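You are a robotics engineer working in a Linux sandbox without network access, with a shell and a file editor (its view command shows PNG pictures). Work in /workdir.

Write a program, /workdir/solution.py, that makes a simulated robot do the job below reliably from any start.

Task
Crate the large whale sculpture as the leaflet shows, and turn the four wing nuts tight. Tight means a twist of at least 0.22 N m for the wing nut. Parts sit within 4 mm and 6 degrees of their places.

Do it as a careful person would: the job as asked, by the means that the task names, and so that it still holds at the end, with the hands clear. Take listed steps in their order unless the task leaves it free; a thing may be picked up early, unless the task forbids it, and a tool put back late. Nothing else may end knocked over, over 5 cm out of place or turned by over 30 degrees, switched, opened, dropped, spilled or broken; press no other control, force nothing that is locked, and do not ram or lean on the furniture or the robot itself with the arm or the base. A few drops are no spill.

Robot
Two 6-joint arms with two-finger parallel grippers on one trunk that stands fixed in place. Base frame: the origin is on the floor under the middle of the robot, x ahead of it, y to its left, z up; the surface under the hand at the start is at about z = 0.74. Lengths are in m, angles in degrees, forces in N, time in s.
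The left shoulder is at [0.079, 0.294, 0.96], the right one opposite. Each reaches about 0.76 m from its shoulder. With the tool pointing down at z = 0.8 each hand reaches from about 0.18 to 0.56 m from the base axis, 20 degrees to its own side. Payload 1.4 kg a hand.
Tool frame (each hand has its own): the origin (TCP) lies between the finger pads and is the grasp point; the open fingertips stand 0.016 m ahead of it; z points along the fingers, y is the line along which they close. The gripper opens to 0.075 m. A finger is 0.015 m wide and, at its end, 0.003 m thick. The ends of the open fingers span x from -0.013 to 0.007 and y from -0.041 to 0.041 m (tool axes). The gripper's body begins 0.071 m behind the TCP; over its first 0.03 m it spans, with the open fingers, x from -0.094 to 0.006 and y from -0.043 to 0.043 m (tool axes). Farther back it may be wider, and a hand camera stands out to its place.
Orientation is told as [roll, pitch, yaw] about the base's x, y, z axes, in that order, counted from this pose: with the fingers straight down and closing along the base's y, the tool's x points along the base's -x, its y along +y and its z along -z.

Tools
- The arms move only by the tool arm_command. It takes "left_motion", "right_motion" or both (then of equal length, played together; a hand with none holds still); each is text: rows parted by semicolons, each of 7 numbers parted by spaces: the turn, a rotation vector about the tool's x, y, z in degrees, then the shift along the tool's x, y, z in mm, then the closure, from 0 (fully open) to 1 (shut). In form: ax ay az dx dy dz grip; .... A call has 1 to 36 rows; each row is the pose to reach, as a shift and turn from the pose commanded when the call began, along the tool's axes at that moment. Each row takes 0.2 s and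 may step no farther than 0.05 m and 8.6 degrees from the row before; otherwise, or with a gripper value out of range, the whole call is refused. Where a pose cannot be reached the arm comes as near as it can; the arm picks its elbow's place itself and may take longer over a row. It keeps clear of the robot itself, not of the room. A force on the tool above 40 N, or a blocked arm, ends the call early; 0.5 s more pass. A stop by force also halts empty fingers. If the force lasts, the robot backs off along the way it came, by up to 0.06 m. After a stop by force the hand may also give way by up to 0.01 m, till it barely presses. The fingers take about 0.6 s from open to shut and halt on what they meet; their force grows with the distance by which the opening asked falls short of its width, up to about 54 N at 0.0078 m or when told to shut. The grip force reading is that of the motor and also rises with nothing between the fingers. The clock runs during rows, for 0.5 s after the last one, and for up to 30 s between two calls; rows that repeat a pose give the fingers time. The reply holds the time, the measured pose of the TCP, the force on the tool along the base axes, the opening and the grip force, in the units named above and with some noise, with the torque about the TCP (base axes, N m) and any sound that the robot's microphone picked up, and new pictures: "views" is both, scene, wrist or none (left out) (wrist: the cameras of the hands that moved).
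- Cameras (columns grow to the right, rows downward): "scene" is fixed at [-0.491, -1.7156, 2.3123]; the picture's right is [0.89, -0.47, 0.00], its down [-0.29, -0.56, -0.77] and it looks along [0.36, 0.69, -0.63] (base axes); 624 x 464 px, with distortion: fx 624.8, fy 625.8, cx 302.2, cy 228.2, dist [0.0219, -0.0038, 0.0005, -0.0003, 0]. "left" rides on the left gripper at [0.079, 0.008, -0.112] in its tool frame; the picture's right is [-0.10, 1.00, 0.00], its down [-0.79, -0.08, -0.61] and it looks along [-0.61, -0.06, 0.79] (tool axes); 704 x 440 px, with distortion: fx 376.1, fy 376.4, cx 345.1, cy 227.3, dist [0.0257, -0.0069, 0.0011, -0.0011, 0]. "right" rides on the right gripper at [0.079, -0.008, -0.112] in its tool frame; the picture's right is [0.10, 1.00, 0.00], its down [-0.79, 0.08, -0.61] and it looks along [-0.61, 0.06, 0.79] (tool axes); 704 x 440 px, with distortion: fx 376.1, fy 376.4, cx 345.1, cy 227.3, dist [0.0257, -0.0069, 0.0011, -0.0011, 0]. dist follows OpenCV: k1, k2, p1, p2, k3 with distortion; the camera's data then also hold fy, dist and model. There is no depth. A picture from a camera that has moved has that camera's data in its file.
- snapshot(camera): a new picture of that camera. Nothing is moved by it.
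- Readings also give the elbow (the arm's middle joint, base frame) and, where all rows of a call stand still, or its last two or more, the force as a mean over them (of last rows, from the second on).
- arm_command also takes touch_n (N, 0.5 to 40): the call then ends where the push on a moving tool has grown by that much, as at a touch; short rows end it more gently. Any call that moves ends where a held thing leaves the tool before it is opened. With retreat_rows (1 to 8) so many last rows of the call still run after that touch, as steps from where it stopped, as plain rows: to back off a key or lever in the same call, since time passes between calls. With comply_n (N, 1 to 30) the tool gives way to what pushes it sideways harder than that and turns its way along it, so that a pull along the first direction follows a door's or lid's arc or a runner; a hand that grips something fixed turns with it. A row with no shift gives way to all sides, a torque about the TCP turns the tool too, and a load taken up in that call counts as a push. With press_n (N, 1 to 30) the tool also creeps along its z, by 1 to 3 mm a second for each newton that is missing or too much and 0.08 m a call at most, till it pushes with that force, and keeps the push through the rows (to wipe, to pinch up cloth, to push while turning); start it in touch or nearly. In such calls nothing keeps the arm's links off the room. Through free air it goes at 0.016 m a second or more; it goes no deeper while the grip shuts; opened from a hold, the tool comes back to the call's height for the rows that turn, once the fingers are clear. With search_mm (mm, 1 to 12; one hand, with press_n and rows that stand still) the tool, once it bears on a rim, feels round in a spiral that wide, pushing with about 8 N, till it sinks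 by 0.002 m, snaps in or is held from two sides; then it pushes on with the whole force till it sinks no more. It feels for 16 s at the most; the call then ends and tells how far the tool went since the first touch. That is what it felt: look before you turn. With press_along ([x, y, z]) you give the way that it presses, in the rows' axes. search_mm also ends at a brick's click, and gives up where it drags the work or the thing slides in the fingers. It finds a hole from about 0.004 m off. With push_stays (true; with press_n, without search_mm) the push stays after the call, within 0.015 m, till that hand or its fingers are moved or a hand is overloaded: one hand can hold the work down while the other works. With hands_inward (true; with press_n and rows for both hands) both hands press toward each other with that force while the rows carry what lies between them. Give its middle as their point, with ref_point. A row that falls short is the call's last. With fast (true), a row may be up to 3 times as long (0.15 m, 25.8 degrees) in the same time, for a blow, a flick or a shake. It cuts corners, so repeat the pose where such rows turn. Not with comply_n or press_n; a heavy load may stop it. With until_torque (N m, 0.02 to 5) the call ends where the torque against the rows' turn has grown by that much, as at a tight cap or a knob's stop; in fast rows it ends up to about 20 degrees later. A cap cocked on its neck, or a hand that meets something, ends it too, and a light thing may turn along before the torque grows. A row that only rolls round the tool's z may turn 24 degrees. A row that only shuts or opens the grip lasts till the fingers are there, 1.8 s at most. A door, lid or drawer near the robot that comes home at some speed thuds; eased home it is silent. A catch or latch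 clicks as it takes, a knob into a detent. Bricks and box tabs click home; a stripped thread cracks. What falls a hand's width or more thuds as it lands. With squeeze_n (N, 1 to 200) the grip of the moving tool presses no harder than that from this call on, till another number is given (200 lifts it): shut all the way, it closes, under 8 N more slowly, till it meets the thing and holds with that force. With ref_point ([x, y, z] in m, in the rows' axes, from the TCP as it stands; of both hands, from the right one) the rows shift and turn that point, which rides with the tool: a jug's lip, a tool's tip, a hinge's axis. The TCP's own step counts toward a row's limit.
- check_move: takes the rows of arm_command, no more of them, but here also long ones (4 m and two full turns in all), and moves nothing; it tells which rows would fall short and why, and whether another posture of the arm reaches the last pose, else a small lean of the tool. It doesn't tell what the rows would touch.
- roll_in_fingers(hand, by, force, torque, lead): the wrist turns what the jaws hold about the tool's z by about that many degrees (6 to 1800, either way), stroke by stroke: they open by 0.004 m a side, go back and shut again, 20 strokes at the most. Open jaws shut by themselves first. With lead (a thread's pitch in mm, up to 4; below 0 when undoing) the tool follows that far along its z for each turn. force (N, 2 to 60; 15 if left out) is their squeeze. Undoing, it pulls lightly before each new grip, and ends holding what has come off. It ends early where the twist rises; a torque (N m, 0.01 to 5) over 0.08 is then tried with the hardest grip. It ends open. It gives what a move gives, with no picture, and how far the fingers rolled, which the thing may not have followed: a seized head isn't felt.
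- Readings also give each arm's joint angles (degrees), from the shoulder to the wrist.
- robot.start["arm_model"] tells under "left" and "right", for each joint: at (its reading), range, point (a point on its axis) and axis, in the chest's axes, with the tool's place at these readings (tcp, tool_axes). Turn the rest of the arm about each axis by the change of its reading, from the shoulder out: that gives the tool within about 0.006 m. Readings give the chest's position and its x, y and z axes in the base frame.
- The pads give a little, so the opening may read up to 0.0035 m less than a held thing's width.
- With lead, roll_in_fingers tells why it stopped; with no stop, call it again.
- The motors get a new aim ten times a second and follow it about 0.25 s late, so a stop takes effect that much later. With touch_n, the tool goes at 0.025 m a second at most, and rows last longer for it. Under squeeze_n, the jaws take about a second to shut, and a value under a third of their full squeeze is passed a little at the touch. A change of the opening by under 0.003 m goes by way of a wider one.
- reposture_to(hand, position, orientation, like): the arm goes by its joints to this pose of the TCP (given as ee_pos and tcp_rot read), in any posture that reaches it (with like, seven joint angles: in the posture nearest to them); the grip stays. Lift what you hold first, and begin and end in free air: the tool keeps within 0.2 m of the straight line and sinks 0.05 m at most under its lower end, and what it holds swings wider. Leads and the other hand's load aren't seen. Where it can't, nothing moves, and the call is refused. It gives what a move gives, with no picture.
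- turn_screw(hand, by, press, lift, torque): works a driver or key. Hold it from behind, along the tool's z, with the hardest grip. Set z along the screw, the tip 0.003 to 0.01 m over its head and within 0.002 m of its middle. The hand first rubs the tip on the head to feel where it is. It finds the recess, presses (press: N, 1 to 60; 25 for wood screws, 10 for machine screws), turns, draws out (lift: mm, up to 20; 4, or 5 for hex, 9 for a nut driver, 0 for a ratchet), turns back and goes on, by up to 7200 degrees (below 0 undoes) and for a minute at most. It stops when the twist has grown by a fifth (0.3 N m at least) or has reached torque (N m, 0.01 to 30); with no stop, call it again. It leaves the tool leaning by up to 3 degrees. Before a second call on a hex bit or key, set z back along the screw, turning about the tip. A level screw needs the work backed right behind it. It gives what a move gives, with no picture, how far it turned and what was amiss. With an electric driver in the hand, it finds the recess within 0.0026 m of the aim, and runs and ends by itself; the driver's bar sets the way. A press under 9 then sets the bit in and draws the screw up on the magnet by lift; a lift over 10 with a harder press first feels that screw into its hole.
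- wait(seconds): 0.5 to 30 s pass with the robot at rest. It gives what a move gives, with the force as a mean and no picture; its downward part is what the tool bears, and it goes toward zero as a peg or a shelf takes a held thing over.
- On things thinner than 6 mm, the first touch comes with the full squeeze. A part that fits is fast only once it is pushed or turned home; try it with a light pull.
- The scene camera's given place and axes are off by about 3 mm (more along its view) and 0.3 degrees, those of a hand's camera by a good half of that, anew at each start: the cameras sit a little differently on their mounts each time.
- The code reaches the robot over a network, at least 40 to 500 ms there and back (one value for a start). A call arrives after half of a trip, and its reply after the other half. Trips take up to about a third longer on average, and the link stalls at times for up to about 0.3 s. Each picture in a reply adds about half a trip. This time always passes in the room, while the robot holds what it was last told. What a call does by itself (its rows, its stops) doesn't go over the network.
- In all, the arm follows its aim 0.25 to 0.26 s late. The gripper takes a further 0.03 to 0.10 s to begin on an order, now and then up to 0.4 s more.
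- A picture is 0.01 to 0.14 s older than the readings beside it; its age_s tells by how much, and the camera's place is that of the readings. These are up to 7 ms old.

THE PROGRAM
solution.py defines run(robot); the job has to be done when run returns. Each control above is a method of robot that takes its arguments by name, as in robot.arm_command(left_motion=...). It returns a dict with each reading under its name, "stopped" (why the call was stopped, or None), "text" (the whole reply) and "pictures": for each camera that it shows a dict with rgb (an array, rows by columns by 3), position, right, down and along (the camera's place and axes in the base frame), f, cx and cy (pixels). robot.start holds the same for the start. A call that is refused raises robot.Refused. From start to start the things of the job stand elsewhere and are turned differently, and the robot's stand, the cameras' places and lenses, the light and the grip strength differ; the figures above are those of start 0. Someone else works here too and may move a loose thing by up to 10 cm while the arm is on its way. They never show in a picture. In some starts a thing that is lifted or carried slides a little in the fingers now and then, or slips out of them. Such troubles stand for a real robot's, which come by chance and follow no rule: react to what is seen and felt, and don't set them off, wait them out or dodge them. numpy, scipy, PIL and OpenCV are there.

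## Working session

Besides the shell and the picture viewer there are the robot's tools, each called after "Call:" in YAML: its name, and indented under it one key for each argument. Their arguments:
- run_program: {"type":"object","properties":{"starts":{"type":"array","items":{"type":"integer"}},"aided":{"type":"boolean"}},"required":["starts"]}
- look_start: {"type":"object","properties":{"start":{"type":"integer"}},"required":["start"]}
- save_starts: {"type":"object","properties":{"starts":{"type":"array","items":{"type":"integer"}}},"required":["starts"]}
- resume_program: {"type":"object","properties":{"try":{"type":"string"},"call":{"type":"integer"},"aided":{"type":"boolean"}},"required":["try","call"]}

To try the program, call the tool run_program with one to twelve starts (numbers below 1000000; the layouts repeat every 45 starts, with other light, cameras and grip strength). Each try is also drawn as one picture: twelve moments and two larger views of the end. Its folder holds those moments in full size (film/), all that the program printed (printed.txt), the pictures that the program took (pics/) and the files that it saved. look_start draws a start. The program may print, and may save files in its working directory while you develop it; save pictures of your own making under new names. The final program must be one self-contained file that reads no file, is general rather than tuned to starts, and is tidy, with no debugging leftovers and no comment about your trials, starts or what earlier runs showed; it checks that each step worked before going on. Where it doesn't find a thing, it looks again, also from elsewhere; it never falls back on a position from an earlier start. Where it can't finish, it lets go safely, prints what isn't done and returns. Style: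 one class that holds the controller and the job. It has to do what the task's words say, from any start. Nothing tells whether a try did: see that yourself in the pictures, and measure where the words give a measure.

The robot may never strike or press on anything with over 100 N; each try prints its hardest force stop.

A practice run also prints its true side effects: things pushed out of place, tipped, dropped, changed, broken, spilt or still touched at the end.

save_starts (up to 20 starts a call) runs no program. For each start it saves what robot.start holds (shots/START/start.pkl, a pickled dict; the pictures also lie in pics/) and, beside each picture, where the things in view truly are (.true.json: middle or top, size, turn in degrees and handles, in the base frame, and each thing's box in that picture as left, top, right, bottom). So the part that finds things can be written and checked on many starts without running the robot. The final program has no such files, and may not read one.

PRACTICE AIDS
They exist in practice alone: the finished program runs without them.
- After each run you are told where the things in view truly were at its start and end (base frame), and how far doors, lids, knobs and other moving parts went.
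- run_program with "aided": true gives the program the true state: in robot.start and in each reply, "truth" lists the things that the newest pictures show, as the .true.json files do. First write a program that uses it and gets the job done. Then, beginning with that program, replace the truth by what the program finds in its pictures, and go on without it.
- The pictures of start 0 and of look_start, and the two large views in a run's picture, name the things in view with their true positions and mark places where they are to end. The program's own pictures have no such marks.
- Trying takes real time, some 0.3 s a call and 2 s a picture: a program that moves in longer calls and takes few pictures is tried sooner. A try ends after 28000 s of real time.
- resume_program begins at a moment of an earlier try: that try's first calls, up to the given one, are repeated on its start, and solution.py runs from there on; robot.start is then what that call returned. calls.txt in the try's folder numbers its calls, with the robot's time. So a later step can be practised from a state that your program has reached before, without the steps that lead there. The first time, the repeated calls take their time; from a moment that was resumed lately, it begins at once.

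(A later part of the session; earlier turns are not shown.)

```bash
cd /workdir && cat src/e_view.py src/f_arm.py
```

```text
# ---------------------------------------------------------------- pictures and the fitting of shapes to them

def make_view(picture):
    """A picture with its lens; T is to hold the camera's pose and free is 0 where the robot is in the way."""
    rgb = np.ascontiguousarray(picture["rgb"])
    free = np.zeros(rgb.shape[:2], np.uint8)
    free[3:-3, 3:-3] = 1
    return Record(f=np.array([picture["f"], picture.get("fy", picture["f"])]), c=np.array([picture["cx"], picture["cy"]]),
                  dist=np.array(picture.get("dist", np.zeros(5)), float), free=free, slopes={}, T=np.eye(4),
                  smooth=cv2.GaussianBlur(rgb.astype(np.float32), (0, 0), 0.7))


def pixels(view, points):
    """Pixels of points given in the camera's frame."""
    z = np.maximum(points[..., 2], 1e-3)
    x, y = np.clip(points[..., 0] / z, -1.6, 1.6), np.clip(points[..., 1] / z, -1.6, 1.6)
    k1, k2, p1, p2, k3 = view.dist
    r2 = x * x + y * y
    k = 1 + r2 * (k1 + r2 * (k2 + r2 * k3))
    return np.stack([x * k + 2 * p1 * x * y + p2 * (r2 + 2 * x * x),
                     y * k + p1 * (r2 + 2 * y * y) + 2 * p2 * x * y], -1) * view.f + view.c


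def project(view, points):
    return pixels(view, apply(inv(view.T), points))


def cells(view, uv):
    """Row and column of the nearest pixel, which is on the border for all that lies outside."""
    h, w = view.free.shape
    return np.clip(uv[..., 1] + 0.5, 0, h - 1).astype(int), np.clip(uv[..., 0] + 0.5, 0, w - 1).astype(int)


def sample(image, uv):
    """The image's values between its pixels; uv has two leading axes."""
    return cv2.remap(image, uv.astype(np.float32), None, cv2.INTER_LINEAR)


def silhouette(view, bodies, grow=0):
    """The mask of the convex hulls of some sets of points."""
    mask = np.zeros_like(view.free)
    for corners in bodies:
        corners = apply(inv(view.T), corners)
        if (corners[:, 2] > 0.015).all():
            cv2.fillConvexPoly(mask, cv2.convexHull(pixels(view, corners).round().astype(np.int32)), 1)
    return cv2.dilate(mask, cv2.getStructuringElement(cv2.MORPH_ELLIPSE, (2 * grow + 1, 2 * grow + 1)))


def visible_edges(view, shape, T, others=()):
    """The points and tangents, in the shape's frame, of the edges that neither it nor others [(shape, pose)] hide."""
    points, tangents, keep = outline(shape, apply(inv(T), view.T[:3, 3]))
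    keep = keep & (view.free[cells(view, project(view, apply(T, points)))] > 0)
    points, tangents = points[keep], tangents[keep]
    for other, P in [(shape, T), *others]:
        keep = ~hidden(other, apply(inv(P), view.T[:3, 3]), apply(inv(P) @ T, points))
        points, tangents = points[keep], tangents[keep]
    return points, tangents


def trace(view, points, tangents, T):
    """Pixels and unit normals in the picture of edge points in the frame T, and how long 1 mm of edge looks."""
    C = inv(view.T) @ T
    uv = pixels(view, apply(C, points))
    along = pixels(view, apply(C, points + tangents * MM)) - uv
    return uv, unit(along[..., ::-1] * (1, -1)), norm(along)


def slope_map(view, blur):
    """Edge strength from 0 to 255 for eight directions, each widened by blur pixels."""
    if blur not in view.slopes:
        image = np.sqrt(view.smooth + 4)
        gx, gy = (cv2.Sobel(image, -1, *d, scale=1 / 8) for d in ((1, 0), (0, 1)))
        xx, xy, yy = (cv2.transform(a * b, np.ones((1, 3))) for a, b in ((gx, gx), (gx, gy), (gy, gy)))
        size = np.sqrt((xx - yy) ** 2 + 4 * xy ** 2) + 1e-9
        strength = 255 * size / (size + 0.04) * view.free
        kernel = cv2.getStructuringElement(cv2.MORPH_ELLIPSE, (2 * blur - 1, 2 * blur - 1))
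        maps = []
        for a in np.arange(8) * np.pi / 4:
            match = np.maximum(((xx - yy) * float(np.cos(a)) + 2 * xy * float(np.sin(a))) / size, 0) ** 2
            match = cv2.dilate((match * match * strength).astype(np.uint8), kernel)
            maps.append(cv2.GaussianBlur(match, (0, 0), 0.3 + 0.6 * blur))
        view.slopes[blur] = np.stack(maps)
    return view.slopes[blur]


def edge_support(view, shape, tries, blur, mask=None, most=120):
    """For each pose in tries, the summed strength of the shape's edges and their number, as parts of all its edges."""
    every = max(1, (len(shape.edges) + len(shape.tubes)) // most)
    mask, strength, number = view.free if mask is None else mask, [], []
    for T in np.array_split(tries, 1 + len(tries) // 1000):
        points, tangents, facing = outline(shape, apply(inv(T), view.T[:3, 3]), every)
        uv, normals, _ = trace(view, points, tangents, T)
        direction = np.round(np.arctan2(normals[..., 1], normals[..., 0]) * 8 / np.pi).astype(int) % 8
        row, column = cells(view, uv)
        seen = facing & (mask[row, column] > 0)
        total = np.maximum(facing.sum(1), 1)
        strength.append((slope_map(view, blur)[direction, row, column] * seen).sum(1) / 255 / total)
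        number.append(seen.sum(1) / total)
    return np.concatenate(strength), np.concatenate(number)


def climb(score, T, cov, blurs, count=250):
    """Random search round T, from coarse to fine, for the pose with the best score(tries, blur)."""
    rng, best = np.random.default_rng(0), 0.0
    for blur in blurs:
        steps = rng.standard_normal((count, 6)) @ np.linalg.cholesky(cov + 1e-14 * np.eye(6)).T
        steps[0] = 0
        scores = score(nudge(T, steps), blur)
        elite = steps[np.argsort(-scores)[:count // 12]]
        T, best, cov = nudge(T, elite[0]), scores.max(), 0.6 * np.cov(elite.T) + 0.12 * cov
    return T, best


def nearest_edges(view, uv, normals, reach):
    """For each pixel, the offset along its normal of the most fitting edge, and that edge's weight."""
    steps = np.arange(-reach - 1.5, reach + 1.6, 0.5)
    line = uv[:, None] + normals[:, None] * steps[:, None]
    side = normals[:, None, ::-1] * (1, -1)
    profile = sum(sample(view.smooth, line + k * side) for k in (-1.2, 0, 1.2)) / 3
    slope = norm(profile[:, 2:] - profile[:, :-2])
    strength = slope[:, 1:-1] * 10 / np.sqrt(profile[:, 2:-2].mean(2) + 10)
    peak = (slope[:, 1:-1] >= slope[:, :-2]) & (slope[:, 1:-1] > slope[:, 2:])
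    weight = peak * view.free[cells(view, line[:, 2:-2])] * strength ** 2 / (strength ** 2 + 36)
    best, k = (weight * np.exp(-(steps[2:-2] / reach) ** 2)).argmax(1), np.arange(len(uv))
    a, b, c = slope[k, best], slope[k, best + 1], slope[k, best + 2]
    return steps[best + 2] + 0.25 * (a - c) / np.minimum(a - 2 * b + c, -1e-6) * peak[k, best], weight[k, best]


def pixel_jacobian(view, points, normals, T):
    """How far the pixels of points in the frame T move along their normals as T is nudged."""
    C = inv(view.T) @ T
    X = apply(C, points)
    g = np.c_[normals * view.f, -(normals * view.f * X[:, :2]).sum(1) / X[:, 2]] / X[:, 2:] @ C[:3, :3]
    return np.c_[g, np.cross(points, g)]


def fit_shape(views, shape, T, cov, others=(), reaches=(5, 3, 2, 2), start=None):
    """Fits the shape's pose to pictures; cov is how far T may be off. share is the part of the edges that was found."""
    prior, now = np.linalg.inv(cov), T if start is None else start
    for reach in reaches:
        matches = []
        for view in views:
            points, tangents = visible_edges(view, shape, now, others)
            if len(points) >= 6:
                uv, normals, length = trace(view, points, tangents, now)
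                gap, weight = nearest_edges(view, uv, normals, reach)
                size = np.minimum(length * shape.pitch / 4, 1)
                matches.append((view, points, normals, uv + normals * gap[:, None], weight, size))
        if not matches:
            return Record(T=T, info=np.zeros((6, 6)), share=0.0, seen=0.0)
        weight, size = (np.concatenate([m[k] for m in matches]) for k in (4, 5))
        for _ in range(4):
            miss = np.concatenate([((found - project(v, apply(now, p))) * n).sum(1) for v, p, n, found, *_ in matches])
            J = np.vstack([pixel_jacobian(v, p, n, now) for v, p, n, *_ in matches])
            w = size * weight / (1 + (miss / (0.3 * reach)) ** 2) ** 2
            info = J.T @ (J * w[:, None])
            now = nudge(now, np.linalg.solve(info + prior, J.T @ (w * miss) - prior @ offset(T, now)))
    good = (np.abs(miss) < 1.2) * np.minimum(weight * 2, 1)
    return Record(T=now, info=info, share=(good * size).sum() / size.sum(), seen=size.sum())


def tints(view):
    """Red and blue against green, as logarithms, and the brightness."""
    image = np.log(cv2.GaussianBlur(view.smooth, (0, 0), 1.0) + 6)
    return image[..., 0] - image[..., 1], image[..., 2] - image[..., 1], image[..., 1]


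# ---------------------------------------------------------------- the arms

LIMITS = np.radians([[-148, 173], [-88, 118], [24, 175], [-88, 88], [2, 178], [-118, 118]]).T
FRICTION = np.radians([0.24, 0.55, 0.30, 0.22, 0.25, 0.25])      # how far a moving joint trails its aim
STIFFNESS = np.array([80.0, 80.0, 80.0, 12.0, 10.0, 10.0])       # N m a radian
# An arm's errors, as (expected, standard deviation): each joint's offset, a share that changes from posture to posture,
# its play, its give per N m and its play under weight; then the nudge of the arm's root and that of its tool.
ERRORS = [(np.zeros(6), np.radians([1.0, 1.0, 1.0, 3.0, 3.0, 3.0])),
          (np.zeros(6), np.radians([0.08, 0.08, 0.08, 0.12, 0.12, 0.12])),
          (np.radians([0.11, 0.05, 0.03, 0.03, 0.03, 0.03]), np.radians(np.full(6, 0.04))),
          (np.radians([0.0, 0.04, 0.04, 0.4, 0.3, 0.3]), np.radians([0.001, 0.03, 0.05, 0.15, 0.2, 0.2])),
          (np.radians([0.0, 0.0, 0.0, 0.1, 0.14, 0.05]), np.radians([0.001, 0.001, 0.001, 0.1, 0.06, 0.06])),
          (np.zeros(6), np.r_[np.array([10, 10, 5]) * MM, np.radians([0.3, 0.3, 0.3])]),
          (np.zeros(6), np.r_[np.full(3, 2.5 * MM), np.radians([0.25, 0.25, 0.25])])]
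ARM_STATES = 6 * len(ERRORS)
LOCAL, ROOT, TOOL = slice(6, 12), slice(30, 36), slice(36, 42)


def about(axis, angle):
    T = np.zeros(np.shape(angle) + (4, 4))
    i, j = (axis + 1) % 3, (axis + 2) % 3
    T[..., axis, axis] = T[..., 3, 3] = 1
    T[..., i, i] = T[..., j, j] = np.cos(angle)
    T[..., j, i] = np.sin(angle)
    T[..., i, j] = -T[..., j, i]
    return T


def shoulder(side):
    return np.array([0.06, -0.3 * side, 0.96])


def chain(side, q):
    """The frames after each joint and the tool's, in the robot's frame; side is 1 on the right and -1 on the left."""
    steps = ((shoulder(side), 2, side), ((0.02, 0, 0), 1, 1), ((0, 0, 0.264), 1, 1), ((-0.06, 0, 0.245), 1, 1),
             ((0, 0, 0.074), 0, side), ((0, 0, 0), 1, 1))
    frames = [np.eye(4)]
    for k, (step, axis, sign) in enumerate(steps):
        joint = about(axis, sign * q[..., k])
        joint[..., :3, 3] = step
        frames.append(frames[-1] @ joint)
    return frames[1:] + [frames[-1] @ pose((0.044, 0.1663 * side, 0), np.array([[1, 0, 0], [0, 0, side], [0, -side, 0]]))]


def joint_axes(side, frames):
    """Each joint's point and direction."""
    axes = [sign * F[..., :3, axis] for F, axis, sign in zip(frames, (2, 1, 1, 1, 0, 1), (side, 1, 1, 1, side, 1))]
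    return np.stack([F[..., :3, 3] for F in frames[:6]], -2), np.stack(axes, -2)


def jacobian(side, frames):
    """How the joints nudge the tool, in its own axes."""
    points, axes = joint_axes(side, frames)
    R, p = frames[6][:3, :3], frames[6][:3, 3]
    return np.vstack([(np.cross(axes, p - points) @ R).T, (axes @ R).T])


def joints_for(side, T):
    """The joint angles that put the tool at T; the elbow is straight where T is out of reach."""
    w = apply(T, (-0.044, 0, -0.1663)) - shoulder(side)
    q1 = np.arctan2(w[..., 1], w[..., 0])
    z = (about(2, -q1) @ T)[..., :3, 2]
    q5 = np.arccos(np.clip(side * z[..., 1], -1, 1))
    pitch = wrap(np.arctan2(z[..., 0], z[..., 2]) - np.pi / 2) + np.pi / 2
    out, up = np.hypot(w[..., 0], w[..., 1]) - 0.02 - 0.074 * np.sin(pitch), w[..., 2] - 0.074 * np.cos(pitch)
    upper, fore = 0.264, np.hypot(0.06, 0.245)
    bend = np.arccos(np.clip((out ** 2 + up ** 2 - upper ** 2 - fore ** 2) / (2 * upper * fore), -1, 1))
    q2 = np.arctan2(out, up) - np.arctan2(fore * np.sin(bend), upper + fore * np.cos(bend))
    q3 = bend + np.arctan2(0.06, 0.245)
    x = (about(0, -side * q5) @ about(1, -pitch) @ about(2, -q1) @ T)[..., :3, 0]
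    return np.stack([side * q1, q2, q3, pitch - q2 - q3, q5, np.arctan2(-x[..., 2], x[..., 0])], -1)


def weight_torques(side, frames, load=0.0):
    """The torque on each joint from the arm's own weight and from a load in newtons."""
    points, axes = joint_axes(side, frames)
    links = (points[..., 1:4, :] + points[..., 2:5, :]) / 2
    places = [*np.moveaxis(links, -2, 0), points[..., 4, :], apply(frames[6], (-0.035, 0, -0.1)), frames[6][..., :3, 3]]
    torques = 0
    for place, newtons, last in zip(places, (12.8, 8.8, 4.4, 3.4, 7.8, load), (1, 2, 3, 4, 5, 5)):
        arm = place[..., None, :] - points
        torques = torques + newtons * (arm[..., 0] * axes[..., 1] - arm[..., 1] * axes[..., 0]) * (np.arange(6) <= last)
    return torques


def strain(q):
    """How awkward a posture is: infinite beyond the joints' range, and growing toward its ends."""
    room = np.minimum(q - LIMITS[0], LIMITS[1] - q) / DEG
    cost = (np.maximum(1 - room / (12, 12, 25, 12, 35, 12), 0) ** 2).sum(-1)
    return np.where(room.min(-1) > 2, cost, np.inf)


def finger_bodies(width):
    """The corners of the convex pieces of the fingers and of the gripper's body, in the tool's frame."""
    pieces = ([(6.5, 16, 0, 3), (-5, 16, 0, 3), (-29, -10, 0.5, 7), (7, -10, 0.5, 7)],
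              [(7, -10, 0.5, 7), (-29, -10, 0.5, 7), (-55, -36, 1.5, 17), (-55, -61, 2, 25), (8.5, -61, 2, 25), (8, -51, 2, 25)],
              [(-55, -36, 1.5, 17), (-96, -51, 2, 25), (-96, -61, 2, 25), (-55, -61, 2, 25)])
    bodies = [np.array([(x, s * (width / MM / 2 + y), z) for x, z, *faces in piece for y in faces]) * MM
              for piece in pieces for s in (1, -1)]
    return bodies + [np.array([(x, y, z) for x in (10, -97) for y in (-46, 46) for z in (-60, -86)]) * MM]


def fingertip_shape():
    """The outline of the open fingers' ends as the hand's camera sees it."""
    pieces = block(rectangle(100, 90, -45), -86, -80)
    for s in (1, -1):
        line = np.array([(7, 44.6, -10), (6.5, 40.3, 16.5), (6.5, 37.5, 16), (-4.5, 37.5, 16), (-27, 37.5, -10)]) * (1, s, 1)
        pieces += [piece for a, b in zip(line, line[1:]) for piece in edge(a, b, EX, -EZ)]
    return make_shape(pieces, 1.5)


def tool_turn(heading, tilt, yaw=0.0):
    """The tool's axes when it leans by tilt toward the heading and is rolled by yaw; all in degrees."""
    return turn(EZ * heading * DEG) @ turn(EY * -tilt * DEG) @ turn(EZ * yaw * DEG) * (-1, 1, -1)


def lookouts(side):
    """Postures well above the bench from which to search it."""
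    poses = [pose(shoulder(side) + (radius, 0, height), tool_turn(0, tilt, yaw)) for radius in (0.26, 0.34, 0.42, 0.5)
             for height in (0.0, 0.07, 0.14) for tilt in (-12, 4, 20, 35) for yaw in (-70, -35, 0, 35, 70)]
    postures = joints_for(side, np.array(poses))
    postures = postures[strain(postures) < 0.3]
    return np.concatenate([postures + np.eye(6)[0] * heading * DEG for heading in range(-60, 70, 14)])


def hand_balls(side):
    """Balls that cover the hand: middle, radius and the finger (1, -1, or 0 for none) that each moves with."""
    balls = []
    for z, edge_x, thick in ((14.4, -6.5, 3.2), (9, -11.5, 4), (2, -18, 5), (-7, -26, 6.5), (-19, -38, 11), (-33, -52, 17),
                             (-48, -80, 24)):
        r = thick / 2
        for x in np.linspace(7 - r, edge_x + r, int((7 - edge_x - thick) / max(4.5, 1.4 * r)) + 2):
            balls += [(x, s * r, z, r, s) for s in (1, -1)]
    balls += [(x, y, -73, 15, 0) for x in (-4, -30, -57, -84) for y in (-32, -11, 11, 32)]
    balls += [(-46, 0, z, 34, 0) for z in (-110, -145, -180)] + [(x, -4 * side, -119, 8, 0) for x in (0, 20, 40, 58)]
    return np.array(balls + [(83, -8 * side, -118, 17, 0)]) * (MM, MM, MM, MM, 1)


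def arm_balls(side, frames):
    """Middles and radii of balls that cover the wrist and the forearm."""
    elbow, wrist = frames[2][..., :3, 3], frames[3][..., :3, 3]
    middles = [apply(frames[4], (-0.07, 0.0, 0.0)), frames[4][..., :3, 3]]
    middles += [wrist + (elbow - wrist) * k / 4 for k in range(5)]
    return np.stack(middles, -2), np.array([48, 38, 42, 38, 38, 38, 48]) * MM
```

```bash
cd /workdir && sed -n 1,330p src/g_job.py
```

```text
# ---------------------------------------------------------------- the controller and the job

BENCH = np.array([[-260, -600], [268, 580]]) * MM       # where the loose parts may lie
OPEN = 0.075
PARKED = np.radians([-8, -22, 105, 80, 90, 0])


class Crater:
    def __init__(self, robot):
        self.robot, self.kit, self.room = robot, make_kit(), room_shape()
        self.trouble = robot.Refused
        self.arms = [Record(name=name, side=side, at=k * ARM_STATES, balls=hand_balls(side), q=None, play=np.zeros(6),
                            sag=np.zeros(6), grip=0.0, held=None, mat=None, lookouts=lookouts(side))
                     for k, (name, side) in enumerate((("left", -1), ("right", 1)))]
        self.left, self.right = self.arms
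        self.x = np.tile(np.concatenate([mean for mean, _ in ERRORS]), 2)
        self.P = np.diag(np.tile(np.concatenate([sd for _, sd in ERRORS]), 2) ** 2)
        for axis, (where, doubt) in enumerate(((0.46, 0.07), (-0.07, 0.08), (0.74 - TABLE * MM, 0.004))):
            both = [arm.at + ROOT.start + axis for arm in self.arms]
            self.x[both] = -where
            self.P[np.ix_(both, both)] += doubt ** 2
        self.things = []
        self.base = self.add_thing(self.kit.base, pose(), np.zeros((6, 6)))
        self.read(robot.start)
        for arm in self.arms:
            arm.aim = chain(arm.side, arm.q)[6]
            self.find_mount(arm, robot.start["pictures"][arm.name])

    # ------------------------------------------------------------ readings and the filter

    def call(self, control, **arguments):
        reply = getattr(self.robot, control)(**arguments)
        self.read(reply)
        return reply

    def read(self, reply):
        """Takes in the readings; the joint angles are rounded, so the tool's pose is used to refine them."""
        for arm in self.arms:
            q = np.radians(np.delete(reply[arm.name + "_joint angles"], 2))
            R = Rotation.from_euler("xyz", reply[arm.name + "_tcp_rot"], degrees=True).as_matrix() * (-1, 1, -1)
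            frames = chain(arm.side, q)
            weights = np.repeat([1 / (0.05 * MM), 1 / (0.03 * DEG)], 3)
            A = np.vstack([jacobian(arm.side, frames) * weights[:, None], np.eye(6) * weights[3]])
            miss = offset(frames[6], pose(reply[arm.name + "_ee_pos"], R)) * weights
            q = q + np.linalg.lstsq(A, np.r_[miss, np.zeros(6)], rcond=None)[0]
            if arm.q is not None:
                self.note_motion(arm, q - arm.q)
            arm.q, arm.width = q, reply[arm.name + "_gripper_width"]
            arm.force = np.array(reply.get(arm.name + "_mean force", reply[arm.name + "_wrist_force"]))
            arm.torque = np.array(reply[arm.name + "_torque"])

    def note_motion(self, arm, step):
        """The joints' play is taken up against the motion, and what held only for the last posture fades."""
        step = np.where(np.abs(step) > 0.06 * DEG, step, 0)
        arm.play = np.clip(arm.play - step / (0.3 * DEG), -1, 1)
        keep, local = np.exp(-norm(step) / (40 * DEG)), np.arange(LOCAL.start, LOCAL.stop) + arm.at
        self.x[local] *= keep
        self.P[local] *= keep
        self.P[:, local] *= keep
        self.P[local, local] += (1 - keep ** 2) * ERRORS[1][1] ** 2

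    def add_thing(self, part, T, cov):
        thing = Record(part=part, at=len(self.P), arm=None, seat=None, home=None)
        self.P = np.pad(self.P, (0, 6))
        self.things.append(thing)
        self.reset(thing, T, cov)
        return thing

    def reset(self, thing, T, cov, arm=None):
        """Forgets what was known of the thing's pose; T is in the tool's frame if an arm holds it."""
        own = slice(thing.at, thing.at + 6)
        self.P[own], self.P[:, own] = 0, 0
        self.P[own, own] = cov
        thing.T, thing.arm = T, arm

    def joint_errors(self, arm, q):
        """How far the joints are from their readings, and what each of the filter's terms adds to that."""
        torque = weight_torques(arm.side, chain(arm.side, q), arm.held.part.weight if arm.held else 0.0)
        terms = np.stack(np.broadcast_arrays(1.0, 1.0, arm.play, torque, np.tanh(torque / 0.05)), -2)
        return (terms * self.x[arm.at:arm.at + ROOT.start].reshape(5, 6)).sum(-2), terms

    def root(self, arm):
        errors = self.x[arm.at:][ROOT]
        return shifted(swung(pose(), errors[3:], shoulder(arm.side)), errors[:3])

    def frames(self, arm, q=None):
        """The true frames of the arm's joints and of its tool at the readings q."""
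        q = arm.q if q is None else q
        root = self.root(arm)
        frames = [root @ F for F in chain(arm.side, q + self.joint_errors(arm, q)[0])]
        return frames[:6] + [nudge(frames[6], self.x[arm.at:][TOOL])]

    def tool(self, arm, q=None):
        return self.frames(arm, q)[6]

    def readings_for(self, arm, T):
        """The readings at which the tool is truly at T; not finite where it cannot get there."""
        q = joints_for(arm.side, inv(self.root(arm)) @ T @ inv(nudge(pose(), self.x[arm.at:][TOOL])))
        return q - self.joint_errors(arm, q)[0]

    def tool_jacobian(self, arm):
        """How the filter's state nudges the tool, in its own axes."""
        frames, H = self.frames(arm), np.zeros((6, len(self.P)))
        own = H[:, arm.at:arm.at + ARM_STATES]
        own[:, :ROOT.start] = np.tile(jacobian(arm.side, frames), 5) * self.joint_errors(arm, arm.q)[1].ravel()
        own[:, ROOT] = adjoint(inv(frames[6]) @ pose(frames[0][:3, 3]))
        own[:, TOOL] = np.eye(6)
        return H

    def where(self, thing):
        return self.tool(thing.arm) @ thing.T if thing.arm else thing.T

    def sight_jacobian(self, arm, thing):
        """How the filter's state nudges the thing as the arm's camera sees it, in the thing's axes."""
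        H = np.zeros((6, len(self.P)))
        H[:, thing.at:thing.at + 6] = np.eye(6)
        if thing.arm is not arm:
            H -= adjoint(inv(self.where(thing)) @ self.tool(arm)) @ self.tool_jacobian(arm)
            if thing.arm:
                H += adjoint(inv(thing.T)) @ self.tool_jacobian(thing.arm)
        return H

    def update(self, H, S, step, info):
        """The Kalman update for a sighting whose nudge had the covariance S and came out as step."""
        gain = np.linalg.solve(S, H @ self.P).T
        change = gain @ step
        self.P = self.P - gain @ (S - np.linalg.inv(np.linalg.inv(S) + info)) @ gain.T
        self.P = (self.P + self.P.T) / 2
        self.x = self.x + change[:len(self.x)]
        for thing in self.things:
            thing.T = nudge(thing.T, change[thing.at:thing.at + 6])

    # ------------------------------------------------------------ seeing

    def find_mount(self, arm, picture):
        """Finds where the camera sits on the hand from the open fingers in its picture."""
        u, _, v = np.linalg.svd(np.c_[picture["right"], picture["down"], picture["along"]])
        view, shape, doubt = make_view(picture), fingertip_shape(), spread(2.2, 0.01)
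        view.T = inv(arm.aim) @ pose(picture["position"], u @ v)
        start = climb(lambda tries, blur: self.support([view], shape, tries, blur), pose(), doubt, (6, 4, 2, 1))[0]
        fit = fit_shape([view], shape, pose(), doubt, (), (4, 3, 2), start)
        arm.mount = view.T = inv(fit.T) @ view.T if fit.share > 0.7 else view.T
        arm.lens = Record(f=view.f, c=view.c, dist=view.dist, free=view.free & 1 - silhouette(view, finger_bodies(0), 12))

    def picture(self, arm):
        """A new view from the arm's camera, with the robot's own parts masked."""
        reply = self.call("arm_command", views="wrist", **{arm.name + "_motion": f"0 0 0 0 0 0 {arm.grip:.3f}"})
        view = make_view(reply["pictures"][arm.name])
        view.arm = arm
        view.T = self.tool(arm) @ arm.mount
        bodies = [apply(self.tool(arm), corners) for corners in finger_bodies(arm.width)]
        view.free &= 1 - silhouette(view, bodies, 5)
        other = self.other(arm)
        middles, radii = self.balls(other, other.q, other.width)
        cube = np.array([(x, y, z) for x in (-1, 1) for y in (-1, 1) for z in (-1, 1)]) * 0.85
        view.free &= 1 - silhouette(view, middles[:, None] + radii[:, None, None] * cube, 6)
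        return view

    def other(self, arm):
        return self.right if arm is self.left else self.left

    def scenery(self, *but):
        return [(t.part.shape, self.where(t)) for t in self.things if not any(t is b for b in but)]

    def track(self, view, thing, least=0.6, start=None):
        """Fits a thing to the newest view; if enough of its edges are there, the filter learns from it."""
        arm, shape = view.arm, thing.part.shape
        view.T = self.tool(arm) @ arm.mount
        T, others, H = self.where(thing), self.scenery(thing), self.sight_jacobian(arm, thing)
        S = H @ self.P @ H.T + spread(0.08, 0.03)
        points, tangents = visible_edges(view, shape, T, others)
        if len(points) < 12:
            return Record(found=False, share=0.0, seen=0.0)
        J = pixel_jacobian(view, points, trace(view, points, tangents, T)[1], T)
        doubt = np.sqrt(((J @ S) * J).sum(1).mean())
        fits = [fit_shape([view], shape, T, S, others, (5, 3, 2, 2) if doubt > 1 else (3, 2, 2), start)]
        if start is None and fits[0].share < 0.92:
            cov = 4 * S + spread(0.3, 0.03)
            sizes, ways = np.linalg.eigh(np.linalg.cholesky(cov).T @ J.T @ J @ np.linalg.cholesky(cov) / len(J))
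            ways = (np.linalg.cholesky(cov) @ ways / np.sqrt(np.maximum(sizes, 1))).T[-3:]
            starts = [nudge(T, way * pixels_off) for way in ways for pixels_off in (3, -3)]
            mask = view.free & 1 - self.cover(view, thing)
            blurs = [blur for blur in (8, 4, 2) if blur < 3 * max(doubt, 0.7)] + [1]
            starts.append(climb(lambda tries, blur: self.support([view], shape, tries, blur, [mask]), T, cov, blurs)[0])
            fits += [fit_shape([view], shape, T, cov, others, (3, 2, 2), start) for start in starts]
        for fit in fits:
            fit.step = offset(T, fit.T)
            fit.surprise = fit.step @ np.linalg.solve(S, fit.step)
        fit = max(fits, key=lambda f: f.share - 0.001 * f.surprise)
        fit.found = fit.share > least + 0.002 * fit.surprise and fit.seen > 10
        if fit.found:
            if fit.surprise > 25:
                self.doubt(arm, thing, fit.surprise / 12)
                return self.track(view, thing, least, fit.T)
            info = fit.info * min(1.0, (100 / fit.seen) ** 0.5) * fit.share ** 6
            self.update(H, S, fit.step, info @ np.linalg.inv(np.eye(6) + spread(0.05, 0.02) @ info))
        return fit

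    def doubt(self, arm, thing, factor):
        """Widens the filter's doubt about an arm and a thing after a sighting that it did not expect."""
        scale = np.ones(len(self.P))
        scale[arm.at:arm.at + ARM_STATES] = scale[thing.at:thing.at + 6] = factor ** 0.5
        self.P = self.P * np.outer(scale, scale)

    def cover(self, view, thing):
        """The mask of the things that are nearer to the camera than this one, or stand on it."""
        eye = view.T[:3, 3]
        far = np.inf if thing is self.base else norm(apply(self.where(thing), thing.part.shape.middle) - eye)
        bodies = [apply(T, corners) for shape, T in self.scenery(thing, self.base) for corners in shape.corners]
        return silhouette(view, [body for body in bodies if norm(body.mean(0) - eye) < far])

    @staticmethod
    def support(views, shape, tries, blur, masks=None):
        """How well the views bear out the shape's edges at each of the poses in tries."""
        found = [edge_support(v, shape, tries, blur, masks and masks[k]) for k, v in enumerate(views)]
        strength, number = np.sum(found, 0)
        return strength / (number + 0.25)

    def colours(self, view):
        """Masks of the bench's green mat and of the parts' colours, judged against the mat's own tint."""
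        if not hasattr(view, "masks"):
            red, blue, light = tints(view)
            green = (red < -0.04) & (blue < 0.06) & (light > 3.6) & (view.free > 0)
            if green.sum() > 20000 or view.arm.mat is None:
                view.arm.mat = [np.median(image[green]) for image in (red, blue, light)]
            red, blue, light = red - view.arm.mat[0], blue - view.arm.mat[1], light - view.arm.mat[2]
            masks = dict(mat=(red < 0.09) & (blue < 0.1) & (light > -1.0) & (light < 0.5),
                         wood=(red > 0.14) & (blue < 0.1) & (red < 0.95), red=red > 0.62,
                         grey=(red > 0.08) & (red < 0.5) & (blue > -0.08 + 0.2 * red))
            view.masks = {name: mask.astype(np.uint8) & view.free for name, mask in masks.items()}
            view.masks["mat"] = cv2.erode(view.masks["mat"], np.ones((5, 5), np.uint8))
        return view.masks

    def detect(self, views, part, rests, area, count=1, but=(), level=TABLE * MM):
        """Searches the views for parts of one kind that rest in the area and are not yet known; the best come first."""
        shape, others = part.shape, self.scenery(*but)
        pitch = float(np.clip(norm(shape.half) / 12, 3.5 * MM, 7 * MM))
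        bodies = [apply(P, corners) for s, P in others for corners in s.corners if level < 0 or s is not self.kit.base.shape]
        blank = [view.free & 1 - silhouette(view, bodies, 1) for view in views]
        tries = []
        for rest in rests:
            reach = norm(apply(rest, np.vstack(shape.corners))[:, :2]).max()
            period = part.period if rest is part.rests[0] else 2 * np.pi
            yaws = np.arange(0, period, np.clip(1.5 * pitch / reach, 3 * DEG, 15 * DEG))
            tries.append(self.plausible(views, blank, part, grid(area, pitch, level), about(2, yaws) @ rest))
        tries = np.concatenate(tries)
        scores = np.zeros((len(views), len(tries)))
        for k, (view, mask) in enumerate(zip(views, blank)):
            own = self.colour_votes([view], [mask], part, apply(tries, shape.core[:10]))[0] > 0.45
            if own.any():
                strength, number = edge_support(view, shape, tries[own], 3, mask, 60)
                scores[k, own] = (strength - 0.3 * number) / (number + 0.3)
        total, found = np.maximum(scores, 0).sum(0), []
        for _ in range(4 * count + 5 if len(tries) else 0):
            best = total.argmax()
            if total[best] < 0.08 or sum(fit.share > 0.82 for fit in found) >= count:
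                break
            T, k = tries[best], scores[:, best].argmax()
            fit = self.rate(views, blank, part, self.refine(views[k], part, T, pitch, others, blank[k]), others)
            found.append(fit)
            if fit.share > 0.82:
                total[distance(shape, apply(inv(fit.T) @ tries, shape.core[:8])).min(1) < 4 * MM] = 0
            total[norm(offset(T, tries) / np.repeat([2.5 * pitch, 0.5], 3)) < 1] = 0
        kept = []
        for fit in sorted((f for f in found if f.share > 0.78 and f.merit > 8), key=lambda f: -f.merit):
            if all(distance(shape, apply(inv(other.T) @ fit.T, shape.core)).min() > 1 * MM for other in kept):
                kept.append(fit)
        return kept[:count]

    def colour_votes(self, views, blank, part, points):
        """For sets of points within a part: the best share of its colour in any view, and the worst share of mat."""
        votes = []
        for view, mask in zip(views, blank):
            at = cells(view, project(view, points))
            masks = self.colours(view)
            votes.append([(masks[part.colour][at] & mask[at]).mean(-1), masks["mat"][at].mean(-1)])
        return np.max(votes, 0)

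    def plausible(self, views, blank, part, places, turns):
        """The poses, of all turns at all places, at which the pictures show the part's colour."""
        core = apply(turns, part.shape.core)
        central = core[0, np.argmin(norm(core[0, :, :2]))] * EZ
        ring = central + np.c_[circle(0.25 * part.shape.half[:2].min(), n=5), np.zeros(5)]
        coloured, mat = self.colour_votes(views, blank, part, places[:, None] + ring)
        places = places[(coloured > 0.1) & (mat < 0.7)]
        tries = []
        for T, points in zip(turns, core):
            left = places
            for count, least, most in ((5, 0.3, 0.5), (16, 0.5, 0.26)):
                coloured, mat = self.colour_votes(views, blank, part, left[:, None] + points[:count])
                left = left[(coloured > least) & (mat < most)]
            tries.append(shifted(T, left))
        return np.concatenate(tries)

    def refine(self, view, part, T, pitch, others, mask):
        """Fits a rough find to a view."""
        shape = part.shape
        swing = min(pitch / norm(shape.half[:2]) / DEG, 12)
        cov = spread(np.array([pitch / MM, pitch / MM, 1.0]), np.array([0.3, 0.3, swing]), T[:3, :3].T)
        start = climb(lambda tries, blur: self.support([view], shape, tries, blur, [mask]), T, cov, (2, 1), 120)[0]
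        return fit_shape([view], shape, T, 2 * cov, others, (3, 2, 2), start).T

    def rate(self, views, blank, part, T, others):
        """Weighs what all views say for the pose T and for those that look nearly like it, and gives the best."""
        shape, cov, fits = part.shape, spread(2.2, 0.7), []
        for view, mask in zip(views, blank):
            if len(visible_edges(view, shape, T, others)[0]) > 25:
                start = climb(lambda tries, blur: self.support([view], shape, tries, blur, [mask]), T, cov, (3, 1), 100)[0]
                near = max((fit_shape([view], shape, T, cov, others, (3, 2), s) for s in (start, T)), key=lambda f: f.share)
                fits.append([fit_shape([view], shape, near.T @ guise, cov, others, (2,)) for guise in part.guises])
        if not fits:
            return Record(T=T, merit=0.0, share=0.0, lead=0.0)
        seen, share = np.moveaxis([[(f.seen, f.share) for f in row] for row in fits], -1, 0)
        merits = (seen * (share - 0.6)).sum(0)
        k = merits.argmax()
        weights = seen[:, k] * share[:, k] ** 6 + 1e-9
        T = T @ part.guises[k]
        T = nudge(T, weights @ offset(T, np.array([row[k].T for row in fits])) / weights.sum())
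        return Record(T=T, merit=merits[k], share=seen[:, k] @ share[:, k] / (seen[:, k].sum() + 1),
                      lead=merits[k] - np.delete(merits, k).max(initial=0))

    @staticmethod
    def resting(T, shift_mm, turn_deg):
        """The covariance of a thing that rests on something level."""
        return spread(np.array([shift_mm, shift_mm, 0.4]), np.array([0.25, 0.25, turn_deg]), T[:3, :3].T)

    def find_base(self, view):
        """Searches one view for the base while the arm's errors are still unknown."""
```

```bash
cd /workdir && sed -n 330,640p src/g_job.py
```

```text
        """Searches one view for the base while the arm's errors are still unknown."""
        shape, H = self.kit.base.shape, self.sight_jacobian(view.arm, self.base)
        S = H @ self.P @ H.T + spread(1, 0.1)
        tries = nudge(pose(), np.random.default_rng(0).standard_normal((30000, 6)) @ np.linalg.cholesky(S).T * 1.1)
        coloured, mat = self.colour_votes([view], [view.free], self.kit.base, apply(tries, PLATE_POINTS))
        tries = tries[(coloured > 0.35) & (mat < 0.15)]
        if not len(tries):
            return False
        scores = self.support([view], shape, tries, 8)
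        near = np.linalg.inv(np.linalg.inv(S) + np.linalg.inv(spread(np.array([8, 8, 15]), np.array([3, 3, 3]))))
        fits = []
        for _ in range(10):
            T = tries[scores.argmax()]
            scores[norm(tries[:, :2, 3] - T[:2, 3]) < 12 * MM] = 0
            start = climb(lambda tries, blur: self.support([view], shape, tries, blur), T, near, (6, 4, 3, 2))[0]
            fits.append(fit_shape([view], shape, pose(), S, (), (6, 4, 3, 2, 2), start))
        best = max(fits, key=lambda f: f.share * f.seen / (f.seen + 100))
        return best.seen > 200 and self.track(view, self.base, 0.6, best.T).found

    # ------------------------------------------------------------ keeping clear

    def balls(self, arm, q, width, held=False):
        """Balls that cover the hand and forearm at the readings q, with points on what the hand holds."""
        frames = self.frames(arm, q)
        local, radii = arm.balls[:, :3] + np.outer(arm.balls[:, 4], EY) * width / 2, arm.balls[:, 3]
        if held and arm.held:
            shape = arm.held.part.shape
            skin = np.vstack([*shape.corners, shape.edges[::3, :3]])
            local, radii = np.vstack([local, apply(arm.held.T, skin)]), np.r_[radii, np.zeros(len(skin))]
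        middles, more = arm_balls(arm.side, frames)
        return np.concatenate([apply(frames[6], local), middles], -2), np.r_[radii, more]

    def clearance(self, arm, q, width, scenery, held=False, shy=True):
        """The least gap, up to 40 mm, between the arm and anything else, for each posture in q.
        Unless shy, the other arm is taken to be parked."""
        middles, radii = self.balls(arm, q, width, held)
        gaps = np.minimum(middles[..., 2] - TABLE * MM - radii + 1 * MM, 40 * MM)
        for shape, T in [(self.room, pose()), *scenery]:
            points = apply(inv(T), middles)
            near = (np.abs(points - shape.middle) - shape.half).max(-1) - radii < gaps
            if near.any():
                gaps[near] = np.minimum(gaps[near], distance(shape, points[near]) - np.broadcast_to(radii, near.shape)[near])
        own = apply(inv(self.root(arm)), middles)
        trunk = np.maximum(own[..., 0] - 0.13, np.where(own[..., 2] < 1.03, np.abs(own[..., 1]) - 0.38, norm(own[..., :2]) - 0.13))
        other, sizes = self.balls(self.other(arm), self.other(arm).q if shy else PARKED, self.other(arm).width, True)
        big = radii > 10 * MM
        apart = (norm(middles[..., big, None, :] - other[::2]) - sizes[::2] - radii[big, None]).min((-1, -2)) - 20 * MM
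        return np.minimum(np.minimum(gaps, trunk - radii).min(-1), apart)

    def obstacles(self, arm, *but):
        return self.scenery(*but, *[a.held for a in self.arms if a.held])

    # ------------------------------------------------------------ moving

    def send(self, arm, aims, grip=None, **options):
        """Sends joint aims as rows. Returns why the motion was stopped, if it was."""
        arm.grip = arm.grip if grip is None else grip
        poses, before = chain(arm.side, np.array(aims))[6], arm.q
        while len(poses):
            steps = offset(arm.aim, poses[:36])
            turned = np.cumsum(norm(offset(np.concatenate([[arm.aim], poses[:len(steps) - 1]]), poses[:36])[:, 3:]))
            steps = steps[turned < 175 * DEG]
            rows = np.c_[steps[:, 3:] / DEG, steps[:, :3] / MM, np.full(len(steps), arm.grip)]
            text = ";".join(" ".join(f"{v:.3f}" for v in row) for row in rows)
            reply = self.call("arm_command", **{arm.name + "_motion": text}, **options)
            if reply["stopped"]:
                arm.aim = chain(arm.side, arm.q + arm.sag)[6]
                return reply["stopped"]
            arm.aim, poses = poses[len(steps) - 1], poses[len(steps):]
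        return None

    def aim_of(self, arm):
        return joints_for(arm.side, arm.aim)

    def follow(self, arm, path, pace=45 * MM, grip=None, hold=0, learn=True, **options):
        """Goes along a path of readings, aiming ahead of each joint by what its friction holds it back."""
        path = np.vstack([arm.q, path])
        poses = chain(arm.side, path)[6]
        steps = offset(poses[:-1], poses[1:])
        pace = np.broadcast_to(pace, len(path))[1:]
        time = np.r_[0, np.cumsum(np.maximum(norm(steps[:, :3]) / pace, norm(steps[:, 3:]) / (pace / MM * 0.11 + 2) / DEG))]
        count = max(1, int(np.ceil(time[-1] + (time[-1] > 2))))
        marks = np.arange(1, count + 1) if count < 4 else np.r_[0.5 + np.arange(count - 1), count - 1]
        rows = np.stack([np.interp(marks / marks[-1] * time[-1], time, joint) for joint in path.T], 1)
        rows[-1] = path[-1]
        aims, way, last = [], np.clip((self.aim_of(arm) - arm.q - arm.sag) / FRICTION, -1, 1), arm.q
        for q in rows:
            way = np.where(np.abs(q - last) > 0.04 * DEG, np.sign(q - last), 0.7 * way if count == 1 else way)
            aims.append(q + arm.sag + FRICTION * way)
            last = q
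        stopped = self.send(arm, self.within_limits(arm, aims + aims[-1:] * hold), grip, **options)
        if learn and not stopped:
            self.learn_sag(arm, np.where(np.abs(arm.q - path[0]) > 0.15 * DEG, way, np.nan))
        return stopped

    def within_limits(self, arm, aims):
        """The aims, with more of them where a step would be too long for one row."""
        result, last = [], self.aim_of(arm)
        for q in aims:
            q = np.clip(q, LIMITS[0] - np.radians([0, 0, 2, 0, 0, 0]), LIMITS[1])
            step = offset(chain(arm.side, last)[6], chain(arm.side, q)[6])
            count = int(max(norm(step[:3]) / (48 * MM), norm(step[3:]) / (8.3 * DEG))) + 1
            result += [last + (q - last) * (k + 1) / count for k in range(count)]
            last = q
        return result

    def learn_sag(self, arm, way):
        """What is left of the aim's lead beside friction is the load's doing."""
        lead = self.aim_of(arm) - arm.q
        moving = np.where(np.isnan(way), arm.sag, lead - FRICTION * np.nan_to_num(way))
        arm.sag = np.clip(arm.sag + 0.4 * (moving - arm.sag), lead - 1.5 * FRICTION, lead + 1.5 * FRICTION)

    def line(self, arm, goal, start=None):
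        """The readings along the straight way of the tool to a goal."""
        start = self.tool(arm) if start is None else start
        step = offset(start, goal)
        count = 2 + int(max(norm(step[:3]) / (8 * MM), norm(step[3:]) / (4 * DEG)))
        return self.readings_for(arm, nudge(start, np.outer(np.arange(1, count + 1) / count, step)))

    def slide(self, arm, goal, pace=15 * MM, **options):
        return self.follow(arm, self.line(arm, goal), pace, **options)

    def settle(self, arm, goal, within, point=(0, 0, 0), tries=5):
        """Corrects the tool till a point that rides with it is within so many metres of where it belongs."""
        for attempt in range(tries + 1):
            miss = norm((apply(self.tool(arm), point) - apply(goal, point)) * (1, 1, 0.5))
            if miss < within or attempt == tries:
                return miss
            self.follow(arm, self.readings_for(arm, goal), 6 * MM)

    def set_opening(self, arm, width, **options):
        return self.send(arm, [self.aim_of(arm)], float(np.clip(1 - width / OPEN, 0, 1)), **options)

    def raised(self, arm, q):
        """Postures above and behind q through which the arm may come to it or leave it."""
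        T, result = self.tool(arm, q), []
        inward = unit((self.frames(arm, q)[0][:3, 3] - T[:3, 3]) * (1, 1, 0))
        for height in (T[2, 3] + 0.05, T[2, 3] + 0.11, 0.27):
            tries = shifted(T, EZ * max(height - T[2, 3], 0.02) + np.outer(np.arange(-2, 12) * 0.02, inward))
            postures = self.readings_for(arm, tries)
            costs = strain(postures) + np.abs(np.arange(-2, 12)) * 0.15
            if np.isfinite(costs.min()):
                result.append(postures[costs.argmin()])
        return result

    def route(self, arm, goal, width):
        """The shortest of some ways through joint space that keeps clear, with the gap at each of its steps."""
        scenery, start = self.obstacles(arm), arm.q
        ends = self.tool(arm, np.array([start, goal]))[:, :3, 3]
        gaps_at_ends = self.clearance(arm, np.array([start, goal]), width, scenery, True)
        known = {}

        def leg(a, b):
            key = (a.tobytes(), b.tobytes())
            if key not in known:
                count = 2 + int(max(np.abs(b - a).max() / (3 * DEG), norm(np.subtract(*self.tool(arm, np.array([a, b]))[:, :3, 3])) / 0.012))
                path = a + np.outer(np.arange(1, count + 1) / count, b - a)
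                gaps = self.clearance(arm, path, width, scenery, True)
                away = norm(self.tool(arm, path)[:, None, :3, 3] - ends)
                wanted = np.minimum((gaps_at_ends - 3 * MM + 0.2 * away).min(1), 28 * MM)
                known[key] = (path, gaps, (gaps - wanted).min())
            return known[key]

        middles = [np.radians([a, 5, 75, 75, 90, a]) for a in (0, 30)]
        ways = [[start, *a, *m, *b, goal] for a in [[]] + [[q] for q in self.raised(arm, start)]
                for b in [[]] + [[q] for q in self.raised(arm, goal)] for m in [[]] + [[q] for q in middles]]
        ways.sort(key=lambda way: norm(np.diff(way, axis=0) * (1, 1, 1, 0.6, 0.5, 0.3)).sum() + 0.05 * len(way))
        best = None
        for way in ways:
            legs = []
            for a, b in zip(way, way[1:]):
                legs.append(leg(a, b))
                if best and legs[-1][2] <= best[0]:
                    break
            else:
                best = (min(l[2] for l in legs), np.vstack([l[0] for l in legs]), np.concatenate([l[1] for l in legs]))
                if best[0] >= 0:
                    break
        if best[0] < 0 and best[2].min() < min(4 * MM, gaps_at_ends.min() - 3 * MM):
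            raise RuntimeError("there is no clear way for the " + arm.name + " arm")
        return best[1], best[2]

    def travel(self, arm, goal, width=None, hold=0):
        """Goes to the readings goal by a clear way, slowly where it is narrow."""
        path, gaps = self.route(arm, goal, max(arm.width, width or 0))
        grip = None if width is None else 1 - width / OPEN
        pace = np.clip(8 * MM + 1.1 * np.r_[gaps[0], gaps], 12 * MM, 45 * MM)
        stopped = self.follow(arm, path, pace, grip, hold)
        if stopped:
            raise RuntimeError(f"the {arm.name} arm was stopped on its way: {stopped}")

    @staticmethod
    def parked(arm):
        return np.abs(PARKED - arm.q).max() < 4 * DEG

    def park(self, arm):
        """Folds the arm out of the way at its own side."""
        if not self.parked(arm):
            self.travel(arm, PARKED)

    def vantages(self, arm, target, ranges, direction, pixel=(345, 100)):
        """Postures, the best first, from which the camera sees a target at the pixel, nearly along a direction."""
        heading = np.arctan2(*(target - self.frames(arm)[0][:3, 3])[1::-1])
        turns = np.array([tool_turn(heading / DEG + yaw, tilt) for yaw in range(-105, 106, 15) for tilt in range(-20, 56, 10)])
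        ray = arm.mount[:3, :3] @ unit([*((np.array(pixel) - arm.lens.c) / arm.lens.f), 1])
        tries = np.concatenate([pose(target - turns @ (arm.mount[:3, 3] + r * ray), turns) for r in ranges])
        postures = self.readings_for(arm, tries)
        costs = (strain(postures) + 4 * (1 - tries[:, :3, :3] @ ray @ unit(direction)) + 0.1 * norm(postures - arm.q)
                 + np.repeat(np.arange(len(ranges)) * 0.15, len(turns)))
        order = np.argsort(costs)[:min(60, np.isfinite(costs).sum())]
        if not len(order):
            return []
        gaps = self.clearance(arm, postures[order], max(arm.width, 0.02), self.obstacles(arm), True)
        return list(postures[order[gaps > 25 * MM]])

    def look_at(self, arm, target, ranges, direction=-EZ, width=None, **options):
        """Takes the camera to a good place for seeing a target; the view, or None if there is no such place."""
        self.park(self.other(arm))
        for goal in self.vantages(arm, np.asarray(target, float), ranges, direction, **options)[:1]:
            self.travel(arm, goal, width)
            return self.picture(arm)
        return None

    # ------------------------------------------------------------ finding things

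    def scan(self, points, wishes):
        """Takes the view that shows the most of the points that are wished for, and lessens the wish for these."""
        options = []
        for arm in self.arms:
            cameras = self.tool(arm, arm.lookouts) @ arm.mount
            some = np.flatnonzero(wishes > 0.02 * wishes.max())[::1 + len(points) // 500]
            gains = self.sight(arm, cameras, points[some]) @ wishes[some]
            way = norm(arm.lookouts - arm.q) + 2.0 * (not self.parked(self.other(arm)))
            options += [(gains[k] / (1 + 0.15 * way[k]), arm, arm.lookouts[k]) for k in np.argsort(-gains)[:60]]
        for _, arm, goal in sorted(options, key=lambda option: -option[0]):
            if self.clearance(arm, goal, 0.0, self.obstacles(arm), True, False) > 30 * MM:
                self.park(self.other(arm))
                self.travel(arm, goal, None if arm.held else 0.0)
                view = self.picture(arm)
                self.track(view, self.base)
                view.T = self.tool(arm) @ arm.mount
                shown = np.minimum(2 * self.sight(arm, view.T, points), 1)
                for shape, T in self.scenery():
                    shown[hidden(shape, apply(inv(T), view.T[:3, 3]), apply(inv(T), points))] *= 0.4
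                wishes *= 1 - 0.8 * shown
                return view
        raise RuntimeError("no arm can get to a place to look from")

    @staticmethod
    def sight(arm, cameras, points):
        """How well each camera pose shows each point past the shut fingers, from 0 to 1."""
        local = apply(inv(cameras), points)
        steep = (cameras[..., None, 2, 3] - points[:, 2]) / norm(local)
        inside = arm.lens.free[cells(arm.lens, pixels(arm.lens, local))] * (local[..., 2] > 0.05)
        return inside * np.clip(0.36 / norm(local), 0, 1) ** 2 * steep ** 2

    def first_sight(self, arm):
        """Looks for the base, to learn the arm's errors."""
        for x, y, reach in ((0, 0, 0.45), (-0.06, -0.09, 0.45), (0.06, 0.09, 0.45), (0.08, -0.08, 0.35), (-0.08, 0.08, 0.35)):
            view = self.look_at(arm, (x, y, 0), (reach, reach + 0.05, reach - 0.05), width=0.0)
            if view and self.find_base(view):
                view.T = self.tool(arm) @ arm.mount
                return view
        raise RuntimeError("the " + arm.name + " hand's camera does not find the base")

    def survey(self):
        """Looks over the bench till all parts are found."""
        kit, points = self.kit, grid(BENCH, 15 * MM, TABLE * MM + 2 * MM)
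        wishes = 1.0 * (distance(kit.base.shape, points) > 0)
        views = [self.first_sight(arm) for arm in (self.left, self.right)]
        for looks in (8, 3, 3, 3, 3):
            views += [self.scan(points, wishes) for _ in range(looks)]
            mat = np.any([self.colours(view)["mat"][cells(view, project(view, points))] for view in views], 0)
            self.bench = np.percentile(points[mat, :2], (0.7, 99.3), 0)
            missing = self.identify(views)
            if not missing:
                break
            inside = (np.clip(points[:, :2], *self.bench) == points[:, :2]).all(1)
            free = np.min([distance(shape, apply(inv(T), points)) for shape, T in self.scenery()], 0) > 5 * MM
            wishes = np.where(mat, 0.05, 1) * inside * free * (wishes + 0.05)
        else:
            raise RuntimeError("not found: " + ", ".join(missing))
        for name, (filled, empty) in kit.racks.items():
            rack = self.of_kind(filled)[0]
            rack.part = empty
            for place in rack_places():
                self.add_thing(getattr(kit, name), rack.T @ place, self.resting(rack.T, 3, 1))

    def identify(self, views):
        """Searches the views for the parts that are not yet known, the large ones first; names those still missing."""
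        kit = self.kit
        wanted = [(kit.racks["long"][0], 1), (kit.racks["short"][0], 1), (kit.lid, 1), (kit.whale, 1), (kit.post, 4),
                  (kit.cradle, 2), (kit.nut, 4)]
        for part, count in wanted:
            for rests in (part.rests[:1], part.rests[1:]):
                missing = count - len(self.of_kind(part))
                for fit in self.detect(views, part, rests, self.bench, missing) if missing and rests else ():
                    self.add_thing(part, fit.T, self.resting(fit.T, 3, 2))
        return [part.name for part, count in wanted if len(self.of_kind(part)) < count]

    def of_kind(self, part):
        return [thing for thing in self.things if thing.part is part]
```

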